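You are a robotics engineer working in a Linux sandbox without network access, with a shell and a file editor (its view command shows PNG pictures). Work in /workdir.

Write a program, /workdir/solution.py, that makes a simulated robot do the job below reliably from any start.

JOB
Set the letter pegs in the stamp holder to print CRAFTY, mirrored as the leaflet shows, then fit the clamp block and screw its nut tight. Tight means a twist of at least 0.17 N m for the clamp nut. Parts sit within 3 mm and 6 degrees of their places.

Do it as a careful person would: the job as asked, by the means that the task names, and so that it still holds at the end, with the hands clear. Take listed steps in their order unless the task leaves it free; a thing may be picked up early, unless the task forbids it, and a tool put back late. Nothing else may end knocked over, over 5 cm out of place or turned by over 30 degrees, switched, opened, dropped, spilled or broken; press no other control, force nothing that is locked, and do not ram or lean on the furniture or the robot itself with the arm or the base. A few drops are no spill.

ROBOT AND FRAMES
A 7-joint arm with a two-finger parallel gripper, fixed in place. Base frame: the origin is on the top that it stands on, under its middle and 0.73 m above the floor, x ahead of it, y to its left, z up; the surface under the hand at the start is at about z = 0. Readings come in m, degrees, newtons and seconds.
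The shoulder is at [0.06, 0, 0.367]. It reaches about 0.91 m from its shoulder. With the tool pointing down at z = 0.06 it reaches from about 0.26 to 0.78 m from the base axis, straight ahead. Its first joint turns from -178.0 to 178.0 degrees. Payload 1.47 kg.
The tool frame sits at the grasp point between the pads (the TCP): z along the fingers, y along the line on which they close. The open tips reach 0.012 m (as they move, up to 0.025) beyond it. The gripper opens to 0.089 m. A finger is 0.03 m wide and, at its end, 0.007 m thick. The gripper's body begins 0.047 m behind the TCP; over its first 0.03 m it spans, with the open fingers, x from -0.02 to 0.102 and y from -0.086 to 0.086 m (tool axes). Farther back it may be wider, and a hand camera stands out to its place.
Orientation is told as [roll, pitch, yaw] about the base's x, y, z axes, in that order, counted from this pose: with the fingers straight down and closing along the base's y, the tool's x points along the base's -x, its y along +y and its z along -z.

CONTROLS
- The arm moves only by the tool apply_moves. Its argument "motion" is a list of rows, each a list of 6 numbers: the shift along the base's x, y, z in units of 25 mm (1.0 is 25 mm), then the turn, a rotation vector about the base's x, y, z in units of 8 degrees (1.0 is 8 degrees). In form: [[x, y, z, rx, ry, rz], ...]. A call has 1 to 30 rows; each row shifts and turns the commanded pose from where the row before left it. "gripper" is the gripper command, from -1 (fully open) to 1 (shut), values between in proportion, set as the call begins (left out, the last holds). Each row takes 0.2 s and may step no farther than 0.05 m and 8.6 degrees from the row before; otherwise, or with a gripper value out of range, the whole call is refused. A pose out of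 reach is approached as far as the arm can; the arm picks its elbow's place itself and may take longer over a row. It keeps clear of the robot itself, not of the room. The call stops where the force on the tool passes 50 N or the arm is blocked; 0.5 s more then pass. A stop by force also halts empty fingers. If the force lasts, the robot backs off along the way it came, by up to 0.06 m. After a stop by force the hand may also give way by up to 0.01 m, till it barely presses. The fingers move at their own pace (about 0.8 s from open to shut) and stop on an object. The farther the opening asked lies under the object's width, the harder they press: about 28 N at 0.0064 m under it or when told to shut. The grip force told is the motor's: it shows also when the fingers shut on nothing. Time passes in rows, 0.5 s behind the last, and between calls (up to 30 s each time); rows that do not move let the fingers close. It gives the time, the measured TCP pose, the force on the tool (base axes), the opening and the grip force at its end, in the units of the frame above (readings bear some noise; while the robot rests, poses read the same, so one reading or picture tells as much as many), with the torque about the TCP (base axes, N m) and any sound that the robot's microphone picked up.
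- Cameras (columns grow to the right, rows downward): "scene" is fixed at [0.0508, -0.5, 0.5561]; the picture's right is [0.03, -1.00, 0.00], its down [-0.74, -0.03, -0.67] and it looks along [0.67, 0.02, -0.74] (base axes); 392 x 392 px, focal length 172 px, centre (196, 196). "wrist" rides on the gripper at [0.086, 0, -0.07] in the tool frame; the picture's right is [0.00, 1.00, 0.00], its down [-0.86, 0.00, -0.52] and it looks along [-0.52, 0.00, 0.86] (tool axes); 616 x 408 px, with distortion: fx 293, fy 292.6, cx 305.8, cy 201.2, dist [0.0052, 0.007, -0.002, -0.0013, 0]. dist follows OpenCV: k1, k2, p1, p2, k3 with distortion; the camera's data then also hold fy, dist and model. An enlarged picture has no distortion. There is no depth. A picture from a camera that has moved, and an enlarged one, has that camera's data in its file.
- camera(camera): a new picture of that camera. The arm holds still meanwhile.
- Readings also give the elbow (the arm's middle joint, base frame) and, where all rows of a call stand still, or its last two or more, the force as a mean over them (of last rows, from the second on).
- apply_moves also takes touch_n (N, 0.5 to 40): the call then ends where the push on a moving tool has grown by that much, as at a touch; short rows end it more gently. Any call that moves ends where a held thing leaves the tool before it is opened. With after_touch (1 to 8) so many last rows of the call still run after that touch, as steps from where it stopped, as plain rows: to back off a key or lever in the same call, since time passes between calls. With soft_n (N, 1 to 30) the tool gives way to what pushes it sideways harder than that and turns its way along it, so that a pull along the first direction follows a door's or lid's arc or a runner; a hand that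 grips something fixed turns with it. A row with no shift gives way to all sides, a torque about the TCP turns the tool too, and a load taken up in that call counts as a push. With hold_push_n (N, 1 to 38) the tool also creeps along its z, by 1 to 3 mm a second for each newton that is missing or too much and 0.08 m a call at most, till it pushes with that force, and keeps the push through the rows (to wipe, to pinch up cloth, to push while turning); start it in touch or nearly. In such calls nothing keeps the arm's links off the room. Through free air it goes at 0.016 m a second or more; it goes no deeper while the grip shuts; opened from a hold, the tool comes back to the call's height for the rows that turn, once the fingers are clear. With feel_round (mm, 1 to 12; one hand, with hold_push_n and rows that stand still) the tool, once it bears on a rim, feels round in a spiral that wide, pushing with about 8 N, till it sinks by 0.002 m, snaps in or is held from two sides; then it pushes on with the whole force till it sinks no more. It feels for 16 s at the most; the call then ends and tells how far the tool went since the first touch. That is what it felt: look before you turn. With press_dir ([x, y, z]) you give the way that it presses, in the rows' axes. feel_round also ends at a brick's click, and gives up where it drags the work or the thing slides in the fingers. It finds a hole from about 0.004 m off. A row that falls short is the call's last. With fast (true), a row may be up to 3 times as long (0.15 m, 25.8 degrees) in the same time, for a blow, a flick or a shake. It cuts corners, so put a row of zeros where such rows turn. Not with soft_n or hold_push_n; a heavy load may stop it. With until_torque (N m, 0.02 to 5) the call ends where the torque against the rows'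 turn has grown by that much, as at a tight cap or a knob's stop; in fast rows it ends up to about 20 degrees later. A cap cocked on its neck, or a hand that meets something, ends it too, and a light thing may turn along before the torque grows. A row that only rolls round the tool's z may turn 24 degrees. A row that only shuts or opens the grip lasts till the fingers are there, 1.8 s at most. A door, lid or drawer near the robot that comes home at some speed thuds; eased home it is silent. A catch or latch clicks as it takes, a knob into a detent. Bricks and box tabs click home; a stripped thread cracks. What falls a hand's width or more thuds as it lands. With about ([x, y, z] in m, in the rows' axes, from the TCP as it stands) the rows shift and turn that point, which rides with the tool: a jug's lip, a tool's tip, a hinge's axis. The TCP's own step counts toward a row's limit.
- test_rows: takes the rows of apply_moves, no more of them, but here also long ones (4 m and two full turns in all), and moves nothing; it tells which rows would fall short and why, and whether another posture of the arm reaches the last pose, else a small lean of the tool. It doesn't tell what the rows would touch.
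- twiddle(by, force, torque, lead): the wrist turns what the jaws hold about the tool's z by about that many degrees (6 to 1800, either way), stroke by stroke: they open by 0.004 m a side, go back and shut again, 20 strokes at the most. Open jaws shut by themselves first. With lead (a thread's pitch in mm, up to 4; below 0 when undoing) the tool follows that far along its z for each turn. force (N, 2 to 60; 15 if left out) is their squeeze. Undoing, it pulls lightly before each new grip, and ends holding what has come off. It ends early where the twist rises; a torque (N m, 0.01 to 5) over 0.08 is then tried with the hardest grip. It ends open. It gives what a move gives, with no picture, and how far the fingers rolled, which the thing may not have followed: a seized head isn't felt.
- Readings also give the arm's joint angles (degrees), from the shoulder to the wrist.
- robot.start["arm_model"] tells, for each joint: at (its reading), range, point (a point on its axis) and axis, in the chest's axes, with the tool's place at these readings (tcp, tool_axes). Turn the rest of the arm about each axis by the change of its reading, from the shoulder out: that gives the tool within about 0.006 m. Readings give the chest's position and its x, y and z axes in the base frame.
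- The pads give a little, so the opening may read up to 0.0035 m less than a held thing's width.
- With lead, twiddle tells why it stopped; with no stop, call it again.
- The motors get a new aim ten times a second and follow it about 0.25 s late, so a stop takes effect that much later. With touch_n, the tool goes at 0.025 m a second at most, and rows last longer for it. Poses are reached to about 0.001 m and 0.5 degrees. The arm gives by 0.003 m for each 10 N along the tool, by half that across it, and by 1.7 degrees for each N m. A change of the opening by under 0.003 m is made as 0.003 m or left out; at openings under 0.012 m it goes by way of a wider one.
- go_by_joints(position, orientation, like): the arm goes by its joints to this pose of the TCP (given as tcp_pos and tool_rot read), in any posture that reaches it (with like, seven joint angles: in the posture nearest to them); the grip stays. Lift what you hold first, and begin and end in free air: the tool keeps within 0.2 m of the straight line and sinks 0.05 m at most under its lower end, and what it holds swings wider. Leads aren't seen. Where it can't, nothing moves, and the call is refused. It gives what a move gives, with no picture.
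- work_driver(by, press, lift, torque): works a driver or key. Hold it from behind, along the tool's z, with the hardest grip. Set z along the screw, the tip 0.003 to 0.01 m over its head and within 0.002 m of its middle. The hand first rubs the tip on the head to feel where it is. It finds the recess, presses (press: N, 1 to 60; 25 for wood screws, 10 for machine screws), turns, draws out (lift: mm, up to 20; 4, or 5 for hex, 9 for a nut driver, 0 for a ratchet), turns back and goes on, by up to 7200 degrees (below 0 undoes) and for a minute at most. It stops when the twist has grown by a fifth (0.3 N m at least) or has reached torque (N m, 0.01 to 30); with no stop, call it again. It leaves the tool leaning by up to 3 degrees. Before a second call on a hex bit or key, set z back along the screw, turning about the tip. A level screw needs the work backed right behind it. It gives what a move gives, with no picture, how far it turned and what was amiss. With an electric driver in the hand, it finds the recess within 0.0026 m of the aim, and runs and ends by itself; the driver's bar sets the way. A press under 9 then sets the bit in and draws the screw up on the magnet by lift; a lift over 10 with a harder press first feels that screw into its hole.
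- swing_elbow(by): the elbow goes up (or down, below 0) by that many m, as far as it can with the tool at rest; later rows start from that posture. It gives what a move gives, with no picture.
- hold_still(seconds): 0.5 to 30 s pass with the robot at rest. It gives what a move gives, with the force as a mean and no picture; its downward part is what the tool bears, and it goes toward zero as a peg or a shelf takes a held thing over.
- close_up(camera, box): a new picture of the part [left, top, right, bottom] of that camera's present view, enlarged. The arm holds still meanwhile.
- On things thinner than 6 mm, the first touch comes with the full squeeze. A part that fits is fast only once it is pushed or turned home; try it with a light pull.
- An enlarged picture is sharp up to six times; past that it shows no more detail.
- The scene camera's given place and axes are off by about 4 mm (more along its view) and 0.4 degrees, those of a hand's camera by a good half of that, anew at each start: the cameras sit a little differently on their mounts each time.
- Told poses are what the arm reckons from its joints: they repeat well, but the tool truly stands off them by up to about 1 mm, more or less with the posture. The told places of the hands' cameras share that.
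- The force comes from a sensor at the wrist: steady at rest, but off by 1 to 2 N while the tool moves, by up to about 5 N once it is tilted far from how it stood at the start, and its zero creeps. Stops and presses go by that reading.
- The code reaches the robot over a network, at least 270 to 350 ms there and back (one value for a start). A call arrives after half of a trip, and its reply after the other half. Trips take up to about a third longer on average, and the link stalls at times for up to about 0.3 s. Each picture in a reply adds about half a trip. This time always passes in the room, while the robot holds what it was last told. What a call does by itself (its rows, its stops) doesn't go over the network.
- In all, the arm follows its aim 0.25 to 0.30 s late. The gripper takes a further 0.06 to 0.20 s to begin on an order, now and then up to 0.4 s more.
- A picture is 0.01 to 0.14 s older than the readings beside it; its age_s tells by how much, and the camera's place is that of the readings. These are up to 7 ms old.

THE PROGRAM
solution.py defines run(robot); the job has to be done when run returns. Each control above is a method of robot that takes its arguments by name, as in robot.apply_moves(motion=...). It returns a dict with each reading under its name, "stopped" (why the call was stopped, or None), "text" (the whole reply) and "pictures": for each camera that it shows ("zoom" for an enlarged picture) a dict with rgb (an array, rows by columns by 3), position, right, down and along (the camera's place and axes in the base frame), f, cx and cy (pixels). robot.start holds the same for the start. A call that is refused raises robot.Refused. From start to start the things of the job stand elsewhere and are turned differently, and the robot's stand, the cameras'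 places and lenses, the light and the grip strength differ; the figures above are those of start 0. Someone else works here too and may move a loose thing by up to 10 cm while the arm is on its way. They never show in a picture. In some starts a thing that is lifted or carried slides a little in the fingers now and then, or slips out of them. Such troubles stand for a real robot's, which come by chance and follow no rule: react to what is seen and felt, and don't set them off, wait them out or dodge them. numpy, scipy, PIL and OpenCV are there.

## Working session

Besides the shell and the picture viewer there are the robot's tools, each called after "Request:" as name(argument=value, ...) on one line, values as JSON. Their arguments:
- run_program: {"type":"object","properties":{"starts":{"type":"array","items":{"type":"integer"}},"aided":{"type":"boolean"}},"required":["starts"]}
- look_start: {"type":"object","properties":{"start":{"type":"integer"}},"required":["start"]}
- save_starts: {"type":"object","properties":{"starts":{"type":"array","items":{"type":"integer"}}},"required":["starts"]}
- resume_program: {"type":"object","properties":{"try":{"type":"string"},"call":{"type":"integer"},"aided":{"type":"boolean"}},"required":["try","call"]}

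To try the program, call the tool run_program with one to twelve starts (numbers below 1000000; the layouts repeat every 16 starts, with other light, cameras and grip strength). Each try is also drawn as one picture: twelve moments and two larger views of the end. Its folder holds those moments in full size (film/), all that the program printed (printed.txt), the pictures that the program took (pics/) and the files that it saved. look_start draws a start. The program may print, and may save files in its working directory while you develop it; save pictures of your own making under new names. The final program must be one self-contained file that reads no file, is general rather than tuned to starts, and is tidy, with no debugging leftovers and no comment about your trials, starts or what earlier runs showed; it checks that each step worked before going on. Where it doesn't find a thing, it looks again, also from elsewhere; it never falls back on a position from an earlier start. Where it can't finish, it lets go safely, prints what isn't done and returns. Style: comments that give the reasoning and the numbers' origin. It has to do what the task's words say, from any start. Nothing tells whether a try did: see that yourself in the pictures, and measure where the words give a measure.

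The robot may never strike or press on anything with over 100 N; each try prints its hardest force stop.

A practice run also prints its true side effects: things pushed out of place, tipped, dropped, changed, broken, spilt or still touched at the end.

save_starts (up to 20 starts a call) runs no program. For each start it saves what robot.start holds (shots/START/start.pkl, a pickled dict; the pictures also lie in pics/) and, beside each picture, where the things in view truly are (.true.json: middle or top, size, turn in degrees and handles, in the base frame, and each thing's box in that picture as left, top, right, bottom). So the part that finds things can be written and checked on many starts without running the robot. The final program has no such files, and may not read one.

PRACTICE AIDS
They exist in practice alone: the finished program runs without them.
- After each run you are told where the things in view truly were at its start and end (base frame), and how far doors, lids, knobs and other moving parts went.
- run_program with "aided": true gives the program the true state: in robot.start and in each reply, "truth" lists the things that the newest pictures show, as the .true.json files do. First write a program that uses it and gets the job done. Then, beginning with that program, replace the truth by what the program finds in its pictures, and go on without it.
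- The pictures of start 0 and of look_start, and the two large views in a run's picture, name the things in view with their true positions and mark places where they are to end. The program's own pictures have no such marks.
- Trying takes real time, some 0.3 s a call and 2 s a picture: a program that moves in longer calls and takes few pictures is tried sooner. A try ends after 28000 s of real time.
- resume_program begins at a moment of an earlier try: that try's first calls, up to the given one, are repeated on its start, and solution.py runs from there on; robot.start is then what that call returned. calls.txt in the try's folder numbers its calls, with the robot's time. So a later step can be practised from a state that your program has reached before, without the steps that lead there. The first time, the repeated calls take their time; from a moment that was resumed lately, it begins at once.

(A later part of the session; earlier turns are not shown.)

```bash
cd /workdir && wc -l src/*.py && cat src/60_hands.py
```

```text
   105 src/10_geometry.py
   177 src/20_pictures.py
   120 src/25_bench.py
   399 src/30_parts.py
   101 src/35_world.py
   225 src/40_arm.py
   157 src/45_grasps.py
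   259 src/50_worker.py
   218 src/60_hands.py
   267 src/70_job.py
  2028 total
# ---------------------------------------------------------------- taking and leaving parts

FITTING, TURNING, ROUGH = "fitting", "turning", "rough"     # what a hold is good for


class Handler(Scout):
    """Picks parts up, wherever and however they lie, and sets them down."""

    def __init__(self, robot):
        super().__init__(robot)
        self.misses = 0     # grips in a row that did not bring their part up

    def room_for(self, tools, balls, without):
        """The room that the hand has on its way straight down to each pose. The
        tips may come 2 mm closer to what is under them: a touch stops them there."""
        boxes = self.bench.obstacles(without) + self.bench.ground()
        room = [clearance([shifted(tool, rise * UP) for tool in tools], balls, boxes)
                for rise in (0.002, 0.015, 0.03, 0.06)]
        return np.min(room, 0)

    def best_first(self, tools, balls, without):
        """The indices of the poses that the hand can come down to, by room and ease."""
        room = self.room_for(tools, balls, without)
        good, last_joint = self.reachable(tools)
        cost = np.abs(last_joint - self.arm.state["joint angles"][6]) / 180 - 400 * np.minimum(room, 0.005)
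        return [k for k in np.argsort(cost + np.arange(len(tools)) / len(tools)) if good[k] and room[k] > LEAST_ROOM]

    def can_hold(self, kind, hold, frames):
        """The indices of those poses of a part at which the hand can take or leave it with this hold."""
        return self.best_first(frames @ np.linalg.inv(hold), grip_balls(held_width(kind, hold)), kind)

    def grasps(self, kind):
        """Holds worth trying, each with what it is good for."""
        bench, frame = self.bench, self.bench.parts[kind]
        if frame[2, 2] > 0.9:
            holds = fitting_holds(kind)
            for k in self.best_first(frame @ np.linalg.inv(holds), grip_balls(held_width(kind, holds[0])), kind):
                if kind.is_round or self.reachable([bench.seat(kind) @ np.linalg.inv(holds[k])])[0][0]:
                    yield holds[k], FITTING
        near = [box for box in bench.obstacles(kind) if box_distance(*box, frame[:3, 3]) < 0.3]
        spots = bench.free_spots(kind, frame[:3, 3])
        for hold, up in relay_holds(kind, frame, bench.ground(), near):
            if self.can_hold(kind, hold, frame[None]) and self.can_hold(kind, hold, resting_poses(kind, hold, up, spots)):
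                yield hold, TURNING
        for hold in rough_holds(kind, frame, bench.ground(), near):
            if self.can_hold(kind, hold, frame[None]):
                yield hold, ROUGH

    def grasps_in_turn(self, kind):
        """The forty best holds. Those next to each other are much alike, so for each
        time in a row that the part has got away, the first five go to the back."""
        grasps = itertools.islice(self.grasps(kind), 40)
        put_off = list(itertools.islice(grasps, 5 * (self.misses % 4)))
        return itertools.chain(grasps, put_off[::-1])

    def come_over(self, kind, doubtful):
        """Brings the open hand over the part, till a fresh picture shows it where it was expected."""
        bench = self.bench
        for _ in range(4):
            place = bench.parts[kind][:3, 3]
            is_plain = not doubtful and bench.stands_plainly(kind)
            is_examined = not is_plain and self.examine(kind, place)
            if not is_plain and not is_examined:
                self.search(kind, place)
            expected = bench.parts[kind]
            for hold, use in self.grasps_in_turn(kind):
                tool, balls = expected @ np.linalg.inv(hold), grip_balls(held_width(kind, hold))
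                if self.go_to_first([self.above(tool, balls)], [[tool]]) is not None:
                    break
            else:
                raise HemmedIn(f"the hand cannot get at {kind.name}")
            self.arm.open_to(held_width(kind, hold) + 2 * FINGER_ROOM)
            if kind not in self.note([self.shot_of(expected[:3, 3], 0.055)]):
                self.search(kind, expected[:3, 3])
                continue
            # Three pictures tell better than one which way round a part lies.
            twins = kind.twins if is_examined else [np.eye(3)]
            bench.parts[kind] = frame = nearest_turned([bench.parts[kind] @ pose(axes=twin) for twin in twins], expected)
            if (gap(frame, expected) < 0.012 and np.linalg.norm(turn_between(expected, frame)) < 15
                    and self.room_for([frame @ np.linalg.inv(hold)], balls, kind)[0] > LEAST_ROOM - 0.001):
                return hold, use
        raise Trouble(f"{kind.name} is not seen in the same place twice")

    def pick(self, kind, doubtful):
        """Takes a part and lifts it."""
        arm = self.arm
        hold, use = self.come_over(kind, doubtful)
        width, frame = held_width(kind, hold), self.bench.parts[kind]
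        tool = frame @ np.linalg.inv(hold)
        arm.move(self.above(tool, grip_balls(width)))
        if not arm.move(tool, touch_n=5):
            if gap(arm.tool, tool) > 0.0025:
                raise Trouble(f"the hand met something on its way down to {kind.name}")
            arm.ease_off()
        arm.open_to(0)
        self.held, self.hold = kind, hold.copy()
        self.hold[[0, 2], 3] = within(arm.tool, frame[:3, 3])[[0, 2]]
        self.use = use
        del self.bench.parts[kind]
        self.misses += 1
        self.lift()
        self.misses = 0
        if not grips(arm.opening, width):
            self.use = ROUGH

    def pick_or_neighbour(self, kind, doubtful):
        """Takes the part or, if it is hemmed in, a loose one that may be in the way:
        the open fingers of a leaning hand need up to 80 mm of room."""
        parts = self.bench.parts
        gaps = {each: gap(parts[each], parts[kind]) for each in ORDER if each in parts and each not in self.fitted}
        near = [each for each in sorted(gaps, key=gaps.get) if gaps[each] < 0.08]
        for each in near:
            with contextlib.suppress(HemmedIn):
                return self.pick(each, doubtful or each is not kind)
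        # One of them may have been mistaken for another, so they are all looked for afresh.
        for each in near:
            parts.pop(each, None)
        raise Trouble(f"the hand cannot get at {kind.name}")

    def lift(self, hover=HOVER):
        """Straight up, till the hand and its load are over everything else."""
        goal = self.above(self.arm.tool, self.balls(), hover)
        if gap(goal, self.arm.tool) > 0.001:
            free = self.arm.move(goal, touch_n=12) if self.held else self.arm.move(goal, step=0.02)
            self.check_grip()
            if not free:
                raise Trouble("something holds the hand down")

    def let_go(self):
        """Opens the fingers and draws them off; the part is taken to be where they left it."""
        self.check_grip()
        kind, self.held = self.held, None
        self.bench.parts[kind] = self.arm.tool @ self.hold
        self.arm.open_to(self.arm.opening + 2 * FINGER_ROOM)
        self.lift()

    def look_at_hold(self, radius):
        """Checks how the part sits in the fingers now: it may have slid or swivelled.
        Gives the shot, and whether it shows the part clearly."""
        self.check_grip()
        kind, tool = self.held, self.arm.tool
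        frame = tool @ self.hold
        shot = self.shot_of(frame[:3, 3], radius)
        sighting = sight_held(self.develop(shot), kind, tool, self.hold, grip_middle(kind, self.hold))
        seen, is_clear = sighting.as_fitted, sighting.score > SURE - 0.1
        # Changes under 1.5 mm and 2.5 degrees are within this picture's error.
        if is_clear and (gap(seen, frame) > 0.0015 or np.linalg.norm(turn_between(frame, seen)) > 2.5):
            # The pads centre the part more truly than the picture shows.
            centred, self.hold = self.hold[1, 3], np.linalg.inv(tool) @ seen
            self.hold[1, 3] = centred
        return shot, is_clear

    def lets_go_on(self, kind, frames):
        """Which of a part's resting poses, all on one face, let the hand turn it further."""
        good = np.zeros(len(frames), bool)
        if uprightness(kind, frames[0][2, :3]) < 0.9:
            for hold, _ in relay_holds(kind, frames[0], self.bench.ground(), [])[:4]:
                good[self.can_hold(kind, hold, frames)] = True
        return good

    def bring_over_spot(self):
        """Takes the held part over a free spot, or a spare peg that is upright
        again over its old place; gives the pose in which it is to rest there."""
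        kind, hold = self.held, self.hold
        spots = self.bench.free_spots(kind, self.arm.tool[:3, 3])
        ups = [up for up in resting_ups(kind, hold[1, :3]) if hold[2, :3] @ up < -0.2]
        for up in sorted(ups, key=lambda up: -uprightness(kind, up)):
            goes_home = kind in SPARE_PEGS and self.use == FITTING
            frames = self.bench.seat(kind)[None] if goes_home else resting_poses(kind, hold, up, spots)
            onward, tools = self.lets_go_on(kind, frames), frames @ np.linalg.inv(hold)
            order = sorted(self.can_hold(kind, hold, frames), key=lambda k: not onward[k])[:8]
            index = self.go_to_first([self.above(tools[k], self.balls()) for k in order], tools[order, None])
            if index is not None:
                return frames[order[index]]
        return None

    def set_down(self):
        """Stands the held part on a free spot of the mat, as near to upright as the hold allows."""
        arm, bench, kind = self.arm, self.bench, self.held
        for _ in range(0 if self.use == ROUGH else 3):
            frame = self.bring_over_spot()
            if frame is None:
                break
            bench.spots_tried[kind].append(frame[:3, 3])
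            self.note([self.look_at_hold(0.07)[0]])
            tool = frame @ np.linalg.inv(self.hold)
            if self.room_for([tool], np.vstack([self.balls(), grip_balls(arm.opening)]), kind)[0] > 0:
                arm.move(self.above(tool, self.balls()))
                arm.move(shifted(tool, -0.002 * UP), touch_n=4)
                self.check_grip()
                if gap(arm.tool, tool) < 0.005:
                    arm.ease_off()
                    self.let_go()
                    bench.parts[kind] = laid_flat(kind, bench.parts[kind], bench.mat)
                    return
                self.lift()
        self.put_aside()

    def put_aside(self):
        """Takes a part of unknown hold to a free spot, and leaves it there."""
        arm, kind = self.arm, self.held
        for spot in self.bench.free_spots(kind, arm.tool[:3, 3]):
            tools = np.array([pose(spot + (tip_reach(arm.opening) + 0.002) * UP, turn(UP, spin) @ FINGERS_DOWN)
                              for spin in range(0, 360, 20)])
            order = self.best_first(tools, grip_balls(arm.opening), kind)[:3]
            # The longest part may hang 50 mm under the tips.
            goals = [self.above(tools[k], self.balls(), 0.05) for k in order]
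            if self.go_to_first(goals, tools[order, None]) is not None:
                return self.leave_here()
        raise Trouble(f"there is no place to set {kind.name} down")

    def leave_here(self):
        """Lowers the held part till it touches, and lets it settle as it will."""
        arm, kind = self.arm, self.held
        arm.shift((MAT_TOP + 0.002 + tip_reach(arm.opening) - arm.tool[2, 3]) * UP, touch_n=3)
        arm.ease_off()
        self.let_go()
        del self.bench.parts[kind]
```

```bash
cd /workdir && cat src/45_grasps.py && cat src/50_worker.py
```

```text
# ---------------------------------------------------------------- ways to hold a part
# A hold is the part's pose in the tool frame.

FINGER_ROOM = 0.007     # between each open pad and the part
LEAST_ROOM = 0.0025     # between the hand and what is beside it
LEAST_HEIGHT = 0.0007   # between the hand and what is under it, where a touch would stop it
# The wide pads can't turn the flat nut over and also stand it right on the mat; they let it go this much higher.
NUT_GAP = 0.006


def held_width(kind, hold):
    return np.ptp(kind.hull @ hold[1, :3])


def grips(opening, width):
    """The pads give, so the opening may read up to 3.5 mm less than the width held."""
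    return -0.0035 < opening - width < 0.0015


def grip_balls(width):
    """The hand both open round a part and shut on it."""
    return np.vstack([hand_balls(width + 2 * FINGER_ROOM), hand_balls(width)])


def fitting_holds(kind):
    """The holds with which a part can go straight into the holder: from above,
    with the pads over the rails.

    The middle between the tips is given in the part's frame. A peg stands out
    past the pads' edge by 2.5 mm or more, so that it meets its neighbour before
    they do. The block stands 8 mm above the rails, and the nut's disc is 9 mm thick."""
    tips = {BLOCK: [(0.005, 0, 0.003), (-0.002, 0, 0.003), (0.012, 0, 0.003)],
            NUT: [(0, 0, -0.003)]}.get(kind, [(0.0095, 0, 0), (0.012, 0, 0)])
    reach = tip_reach(2 * kind.half[1])
    return [pose((0, 0, reach), FINGERS_DOWN @ turn(UP, spin)) @ pose(np.negative(place))
            for place in tips for spin in range(0, 360, 15 if kind.is_round else 180)]


def fits_still(kind, tips, tilt):
    """Whether a part can go into the holder with the tips at this place in its frame."""
    if kind is NUT:
        return abs(tips[0]) < 0.008 and abs(tips[1]) < 0.008 and tips[2] < 0.001 and tilt < 5
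    if kind is BLOCK:
        return tips[0] > -0.005 and 0 < tips[2] - 0.015 * np.sin(np.radians(tilt)) < 0.007
    return 0.0075 < tips[0] < 0.015 and -0.003 < tips[2] < 0.01 and tilt < 5


def uprightness(kind, up):
    """1 for a part whose own direction up points up, as it must in the holder."""
    return abs(up[2]) if kind is BLOCK else up[2]


def resting_ups(kind, closing):
    """The part's own directions that can point up while the jaws close level."""
    along = UP if kind.is_round else np.roll(np.eye(3)[np.abs(closing).argmax()], 1)
    return [sign * way for way in (along, unit(np.cross(closing, along))) for sign in (1, -1)]


def under_pads(kind, holds):
    """Points all through a part (of a round one, along its axis) in the tool
    frame, and which of them lie between the pads."""
    grid = np.array(list(itertools.product(np.linspace(-0.9, 0.9, 7), repeat=3))) * kind.half
    if kind.is_round:
        grid *= (0.2, 0.2, 1)
    points = grid @ holds[:, :3, :3].transpose(0, 2, 1) + holds[:, None, :3, 3]
    tip = tip_reach(held_width(kind, holds[0]))
    return points, (np.abs(points[..., 0]) < 0.014) & (points[..., 2] < tip - 0.001) & (points[..., 2] > tip - 0.03)


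def grip_middle(kind, hold):
    points, gripped = under_pads(kind, hold[None])
    return points[gripped].mean(0) if gripped.any() else hold[:3, 3]


def hand_height(kind, holds, balls, up):
    """How high the hand stays above the mat when the part rests with its own
    direction up pointing up. The holds differ in their places only."""
    way = holds[0, :3, :3] @ up
    return (balls[:, :3] @ way - balls[:, 3]).min() - holds[:, :3, 3] @ way - (kind.hull @ up).min()


def relay_holds(kind, frame, ground, near):
    """Holds with which a part can be taken to a free spot, and be turned about
    the line of the jaws on the way, each with the part's direction that is then
    to point up; those that bring it nearest to upright come first."""
    up = frame[2, :3]
    if kind.is_round:
        level = heading(np.cross(UP, up))
        closings = [turn(UP, level + spin) @ EX for spin in range(0, 360, 30)]
    else:
        closings = [*np.eye(3), *-np.eye(3)]
    steps = np.arange(-0.014, 0.0141, 0.001 if kind.is_round else 0.002)
    offsets = np.array(list(itertools.product(steps, [0], steps)))
    found = []
    for closing, pitch in itertools.product(closings, range(-70, 71, 10)):
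        if abs(closing @ up) > 0.25:
            continue
        fingers = turn(closing, pitch) @ unit(closing * (closing @ up) - up)
        axes = np.array([np.cross(closing, fingers), closing, fingers])
        width = held_width(kind, pose(axes=axes))
        balls = grip_balls(width)
        holds = np.array([pose(offset + tip_reach(width) * UP, axes) for offset in offsets])
        cover = under_pads(kind, holds)[1].mean(1) / (1.7 if kind.is_round else 1)
        holds, cover = holds[cover > 0.25], cover[cover > 0.25]
        tools = frame @ np.linalg.inv(holds)
        above = clearance(tools, balls, ground)
        keep = above > LEAST_HEIGHT
        if not keep.any():
            continue
        holds, cover, above = holds[keep], cover[keep], above[keep]
        room = clearance(tools[keep], balls, near) if near else np.ones(len(holds))
        for new_up in resting_ups(kind, closing):
            way, height = axes @ new_up, hand_height(kind, holds, balls, new_up)
            worth = np.minimum(cover, 0.55) + 40 * np.minimum(room, 0.008) + 20 * np.minimum(np.minimum(height, above), 0.005)
            worth[(room < LEAST_ROOM) | (height < LEAST_HEIGHT - NUT_GAP * kind.is_round)] = 0
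            if worth.any() and way[2] < -0.3:
                slant = abs(pitch) + angle(way, -UP)
                k = np.argmax(worth - np.abs(holds[:, 0, 3]))
                found.append((5 * uprightness(kind, new_up) + worth[k] - slant / 300, holds[k], new_up))
    return [each[1:] for each in sorted(found, key=lambda each: -each[0])]


def rough_holds(kind, frame, ground, near):
    """Holds from straight above for a part that lies so that its faces can't be
    got at. The pads turn it as they shut, so where it then sits isn't known."""
    points, found = carry(frame, kind.hull), []
    top = points[:, 2].max()
    depths = np.arange(0.003, min(top - points[:, 2].min(), 0.02), 0.001)
    for spin in heading(frame[:3, np.abs(frame[2, :3]).argmin()]) + np.arange(0, 360, 15):
        axes = turn(UP, spin) @ FINGERS_DOWN
        across = (points - frame[:3, 3]) @ axes[:, 1]
        width = np.ptp(across)
        middle = frame[:3, 3] * (1, 1, 0) + (across.max() - width / 2) * axes[:, 1]
        for aside in (0, -0.008, 0.008):
            tools = [pose(middle + aside * axes[:, 0] + (top - depth + tip_reach(width)) * UP, axes) for depth in depths]
            # The tips may come closer to what is under them than to what is beside them.
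            free = clearance([shifted(tool, 0.002 * UP) for tool in tools], grip_balls(width), ground + near) > LEAST_ROOM
            if free[0]:
                deepest = np.cumprod(free).sum() - 1
                found.append((min(depths[deepest], 0.012) - width / 3 - abs(aside) / 4, np.linalg.inv(tools[deepest]) @ frame))
    return [hold for _, hold in sorted(found, key=lambda each: -each[0])]


def resting_poses(kind, hold, up, spots):
    """The poses, by spot and yaw, in which a held part can be let go with its own direction up pointing up."""
    side = unit(np.cross(hold[1, :3], up))
    axes = np.array([side, np.cross(up, side), up])
    lacking = LEAST_HEIGHT - hand_height(kind, hold[None], grip_balls(held_width(kind, hold)), up)[0]
    height = kind.depth_below(axes) + np.clip(lacking, 0, NUT_GAP + 0.001)
    return np.array([pose(spot + height * UP, turn(UP, yaw) @ axes) for spot in spots for yaw in range(0, 360, 20)])


def view_poses(point, distance, spins, pitches):
    """Tool poses that show a point 12 degrees above the picture's middle, clear of the fingers."""
    offset = carry(CAMERA, distance * turn(EX, 12) @ UP)
    turns = [turn(UP, spin) @ turn(EY, pitch) @ FINGERS_DOWN for pitch in pitches for spin in spins]
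    return np.array([pose(point - axes @ offset, axes) for axes in turns])
# ---------------------------------------------------------------- moving about and looking

HOVER = 0.007       # the hand and its load travel this far over the tallest thing on the mat


class Scout:
    """Moves the hand between the things on the bench and keeps track of them."""

    def __init__(self, robot):
        self.arm = Arm(robot)
        self.mount, self.gains = np.eye(4), 1.0
        self.bench = None
        self.held, self.hold, self.use = None, None, None   # what the fingers hold, how, and to what end
        self.fitted = []

    def balls(self):
        hand = hand_balls(self.arm.opening)
        if self.held is None:
            return hand
        return np.vstack([hand, np.pad(carry(self.hold, self.held.corners), ((0, 0), (0, 1)))])

    def check_grip(self):
        """No part is thinner than the nut's 9 mm."""
        if self.held and self.arm.opening < 0.005:
            name, self.held = self.held.name, None
            raise Trouble(f"{name} is not in the fingers")

    def above(self, tool, balls, hover=HOVER):
        """The pose raised to where it passes over everything on the mat."""
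        lowest = (carry(tool, balls[:, :3])[:, 2] - balls[:, 3]).min()
        return shifted(tool, max(self.bench.clutter_top() + hover - lowest, 0) * UP)

    def room_for_links(self, elbows, wrists):
        """The links are about 0.1 m thick. With the hand nearly level, the wrist comes low."""
        share = np.linspace(0, 1, 6)[:, None, None]
        links = np.vstack([elbows + share * (wrists - elbows), elbows + share[:4] * (SHOULDER - elbows)])
        boxes = [STAND[0], STAND[2], self.bench.clutter(), *self.bench.backdrop()]
        return np.min([box_distance(*box, links).min(0) for box in boxes], 0) - 0.05

    def reachable(self, tools):
        """Which poses the arm reaches with its links clear of everything, and
        where its last joint then stands."""
        joints, good, elbows, wrists = self.arm.chain.solve(tools)
        return good & (self.room_for_links(elbows, wrists) > 0.01), joints[:, 6]

    def route(self, goal, onward=()):
        """A way to the goal over all that lies on the bench, and as low as may be,
        provided that the arm can go on from there through the onward poses."""
        arm, balls = self.arm, self.balls()
        good, last_joint = self.reachable([goal, *onward])
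        if not good.all():
            return None

        def room(tools):
            return min(clearance(tools, balls, [self.bench.clutter(), *self.bench.furniture()]).min(),
                       self.room_for_links(*arm.chain.solve(tools)[2:]).min())

        least = min(0.005, room([arm.tool, goal]) - 0.002)
        ends = polar(arm.tool, arm.state["joint angles"][6]), polar(goal, last_joint[0])
        for height, inner, outer in ((0, 0, 1), (0.15, 0, 1), (0.15, 0.36, 0.68), (0.22, 0.36, 0.62), (0.3, 0.38, 0.55)):
            bends = [np.r_[np.clip(end[0], inner, outer), end[1], max(end[2], height), end[3:]] for end in ends]
            legs = [arc(a, b) for a, b in zip([ends[0], *bends], [*bends, ends[1]]) if np.any(a != b)]
            # A still row at each bend keeps the lagging arm from cutting the corner.
            path = [each for leg in legs for each in leg + leg[-1:]][:-1] or [goal]
            if room(path) > least and arm.can_follow([*path, *onward]):
                return path
        return None

    def untwist(self):
        """Brings the arm back to its usual posture, over the mat's middle. A move by the
        joints swings wide and is refused if it would sink by more than 50 mm, so the hand
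        rises first, and again if need be, with its last joint turning away from its end."""
        arm, middle = self.arm, self.bench.mat[:3, 3]
        for _ in range(4):
            roll = -15 * np.sign(arm.state["joint angles"][6])
            arm.move(shifted(arm.tool, 0.1 * UP) @ pose(axes=turn(UP, roll)))
            with contextlib.suppress(arm.robot.Refused):
                arm.go_by_joints(from_polar([np.hypot(*middle[:2]), heading(middle), 0.3, 0, 0, 0, 0]))
                break
        self.check_grip()

    def links_stay_clear(self, onward):
        """Whether the arm, as it truly stands, has room to go on: a wrist that has
        turned over hangs up to 0.15 m lower than planned."""
        points = self.arm.chain.forward(np.radians([self.arm.state["joint angles"]]))[2]
        return all(self.room_for_links(points[:, 3], points[:, 5] + tool[:3, 3] - self.arm.tool[:3, 3])[0] > -0.01
                   for tool in onward)

    def go_to_first(self, goals, onwards=None):
        """Goes to the first goal to which there is a way; tells which that was."""
        arm = self.arm
        arm.raise_elbow()
        for index, goal in enumerate(goals):
            onward = () if onwards is None else onwards[index]
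            path = self.route(goal, onward)
            if not path and arm.is_twisted():
                self.untwist()
                path = self.route(goal, onward)
            if path:
                has_arrived = arm.follow(path)
                if arm.state["stopped"]:
                    raise Trouble(f"the way was cut short ({arm.state['stopped']})")
                arm.raise_elbow()
                if has_arrived and self.links_stay_clear(onward):
                    return index
                self.untwist()
        return None

    def go_to_view(self, tools, costs):
        """Goes to the cheapest of the poses, counting the wrist's turn as well."""
        good, last_joint = self.reachable(tools)
        good &= clearance(tools, self.balls(), self.bench.furniture()) > 0.015
        good &= clearance(tools, self.balls(), [self.bench.clutter()]) > HOVER
        costs = costs + np.abs(last_joint - self.arm.state["joint angles"][6]) / 10
        return self.go_to_first([tools[k] for k in np.argsort(costs) if good[k]][:6]) is not None

    def shoot(self, box):
        """The raw picture, with what hides parts of it."""
        return self.arm.enlarge(box), moved(self.arm.tool, finger_boxes(self.arm.opening))

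    def shot_of(self, point, radius):
        return self.shoot(self.arm.box_about(point, radius))

    def develop(self, shot, blinds=()):
        data, fingers = shot
        return Picture(data, self.mount, self.gains, [*fingers, *self.bench.furniture(), *blinds])

    def shots_over(self, x, y):
        """Two enlarged halves of the view from 0.33 m over a place in the mat's frame."""
        pitches, spins = (15, 0, 30, -15, -30), np.arange(0, 360, 30)
        tools = view_poses(carry(self.bench.mat, (x, y, 0)), 0.33, heading(self.bench.mat[:3, 0]) + spins, pitches)
        # The picture is wider than high, and so is the mat.
        costs = np.add.outer(np.abs(np.subtract(pitches, 15)), 60 * np.abs(np.cos(np.radians(spins)))).ravel()
        if not self.go_to_view(tools, costs):
            return []
        height, width = self.arm.lens["rgb"].shape[:2]
        return [self.shoot([left * width, 0, (left + 0.62) * width, 0.62 * height]) for left in (0, 0.38)]

    def fitted_boxes(self):
        return [(self.bench.parts[kind], kind.half) for kind in self.fitted]

    def note(self, shots):
        """Records the loose parts that the shots show; tells which these are."""
        bench = self.bench
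        blinds = bench.holder_boxes() + self.fitted_boxes()
        if self.held:
            blinds.append((self.arm.tool @ self.hold, self.held.half + 0.002))
        loose = [kind for kind in KINDS if kind not in self.fitted and kind is not self.held]
        found = sight_parts([self.develop(shot, blinds) for shot in shots], loose, bench.mat, bench.parts)
        for kind, sighting in found.items():
            bench.parts[kind] = sighting.frame_like(bench.parts.get(kind))
        return found

    def examine(self, kind, point):
        """Finds the whole pose of a part from three sides; tells whether it is there.
        Rays that slant by 32 degrees see the faces as well as the top. Of a part
        known to lie on its side, the two ends are looked at first: they tell which way round it is."""
        bench, shots, rays = self.bench, [], []
        former = bench.parts.get(kind)
        ends = [] if former is None or abs(former[2, 2]) > 0.7 else [UP + side * former[:3, 2] for side in (-1, 1)]
        solids = bench.holder_boxes() + bench.part_boxes(kind)
        tools = view_poses(point, 0.22, np.arange(0, 360, 30), (-30, -13, 0, 15, 32, 50))
        eyes = (tools @ CAMERA)[:, :3, 3]
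        blocked = 100 * np.array([hidden(eye, point, solids) for eye in eyes])
        for count in range(3):
            apart = np.min([angle(eyes - point, ray) for ray in rays], 0) if rays else 0
            costs = (3 * angle(eyes - point, ends[count]) if count < len(ends)
                     else np.abs(angle(eyes - point, UP) - 32) - 3 * np.minimum(apart, 50))
            if self.go_to_view(tools, costs + blocked):
                shots.append(self.shot_of(point, 0.055))
                rays.append(carry(self.arm.tool, CAMERA[:3, 3]) - point)
        if len(shots) < 2:
            return False
        pictures = [self.develop(shot, solids) for shot in shots]
        sighting = sight_askew(pictures, kind, point, bench.holder_body() + self.fitted_boxes() + bench.ground())
        if sighting.score < SURE:
            return False
        # What lies all but flat does lie flat, and then its height is known better than pictures tell it.
        flat = laid_flat(kind, sighting.frame, bench.mat)
        if gap(flat, sighting.frame) < 0.0025 and np.linalg.norm(turn_between(flat, sighting.frame)) < 4:
            sighting = sight_near(pictures, kind, flat)
        bench.parts[kind] = sighting.frame_like(former)
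        return True

    def make_out(self, kind, shots):
        """Examines the spots of the shots that look most like a part lying askew."""
        bench, suspects = self.bench, []
        for shot in shots:
            picture = self.develop(shot, bench.part_boxes(kind))
            for _, pixel in likely_pixels(picture, [kind], bench.mat):
                on_holder = hidden(picture.eye, picture.on_level(pixel, 0), bench.holder_body())
                sighting = sight_askew([picture], kind, picture.on_level(pixel, 0.05 if on_holder else 0.02))
                suspects.append((sighting.score * ramp(sighting.in_sight, 0.2, 0.8), sighting.frame[:3, 3]))
        tried = []
        for score, point in sorted(suspects, key=lambda each: -each[0]):
            if score > SURE - 0.1 and len(tried) < 2 and all(np.linalg.norm(point - other) > 0.015 for other in tried):
                tried.append(point)
                if self.examine(kind, point):
                    return True
        return False

    def find_mat(self):
        """From the fixed camera; failing that, the hand camera looks all round."""
        arm = self.arm
        pictures = [Picture(arm.picture("scene"))]
        for _ in range(6):
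            pictures.append(Picture(arm.picture("wrist")))
            mat, share = search_mat(pictures)
            if share > 0.45:
                return mat
            now = polar(arm.tool, arm.state["joint angles"][6])
            arm.follow(arc(now, np.r_[now[:3], wrap(now[3] + 80) * 0.9, now[4:]]))
        raise Trouble("the mat is nowhere to be seen")

    def survey(self):
        """Finds the mat, the holder, the leaflet and the parts."""
        self.bench = bench = Bench(self.find_mat())
        side = np.sign(within(bench.mat, self.arm.tool[:3, 3])[0]) or 1
        shots = [shot for x, y in ((0.19, -0.07), (0.19, 0.11), (-0.19, 0.11), (-0.19, -0.07))
                 for shot in self.shots_over(side * x, y)]
        pictures = [self.develop(shot) for shot in shots]
        bench.mat, _ = fit_mat(pictures, search_mat(pictures)[0])
        self.gains = white_balance(pictures, bench.mat)
        self.calibrate()
        bench.leaflet = find_leaflet([Picture(data, self.mount, 1.0, fingers) for data, fingers in shots], bench.mat)
        self.note(shots)
        bench.homes = {kind: frame for kind, frame in bench.parts.items() if kind in SPARE_PEGS and frame[2, 2] > 0.9}
        for kind in ORDER:
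            if kind not in bench.parts:
                self.make_out(kind, shots)

    def calibrate(self):
        """Looks at the holder with the hand upright and turned four ways, which
        shows where the hand's axis truly lies in the camera's view."""
        bench, shots = self.bench, []
        stations = [(-0.03, 0.15, 90), (-0.03, 0.105, 180), (0.03, 0.15, 270), (0.03, 0.105, 0)]
        tools = [[bench.mat @ pose((x, 0, z), turn(UP, spin + extra) @ FINGERS_DOWN) for extra in (0, 25, -25)]
                 for x, z, spin in stations]
        for index in np.argsort(self.reachable([each[0] for each in tools])[1]):
            if self.go_to_first(tools[index]) is not None:
                shots.append(self.shot_of(carry(bench.mat, (0, 0, 0.03)), 0.075))
        holder, self.mount, share = fit_holder([self.develop(shot) for shot in shots], bench.mat)
        if len(shots) < 3 or share < 0.6:
            raise Trouble("the holder is not seen clearly")
        bench.holder = holder
        bench.mat = flat_pose(*holder[:2, 3], 0, heading(holder[:3, 0]))

    def search(self, kind, near):
        """Looks for a part about the given place, then all over the bench, and then again from other places."""
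        self.bench.parts.pop(kind, None)
        near = within(self.bench.mat, near)[:2]
        sweeps = [sorted(itertools.product(xs, ys), key=lambda place: np.linalg.norm(place - near))
                  for xs, ys in (((-0.36, -0.12, 0.12, 0.36), (-0.24, -0.06, 0.12)),
                                 ((-0.5, -0.25, 0, 0.25, 0.5), (-0.33, -0.15, 0.04)))]
        for place in [near, *sweeps[0], *sweeps[1]]:
            shots = self.shots_over(*place)
            if kind in self.note(shots) or self.make_out(kind, shots):
                return
        raise Hopeless(f"{kind.name} is nowhere to be seen")
```

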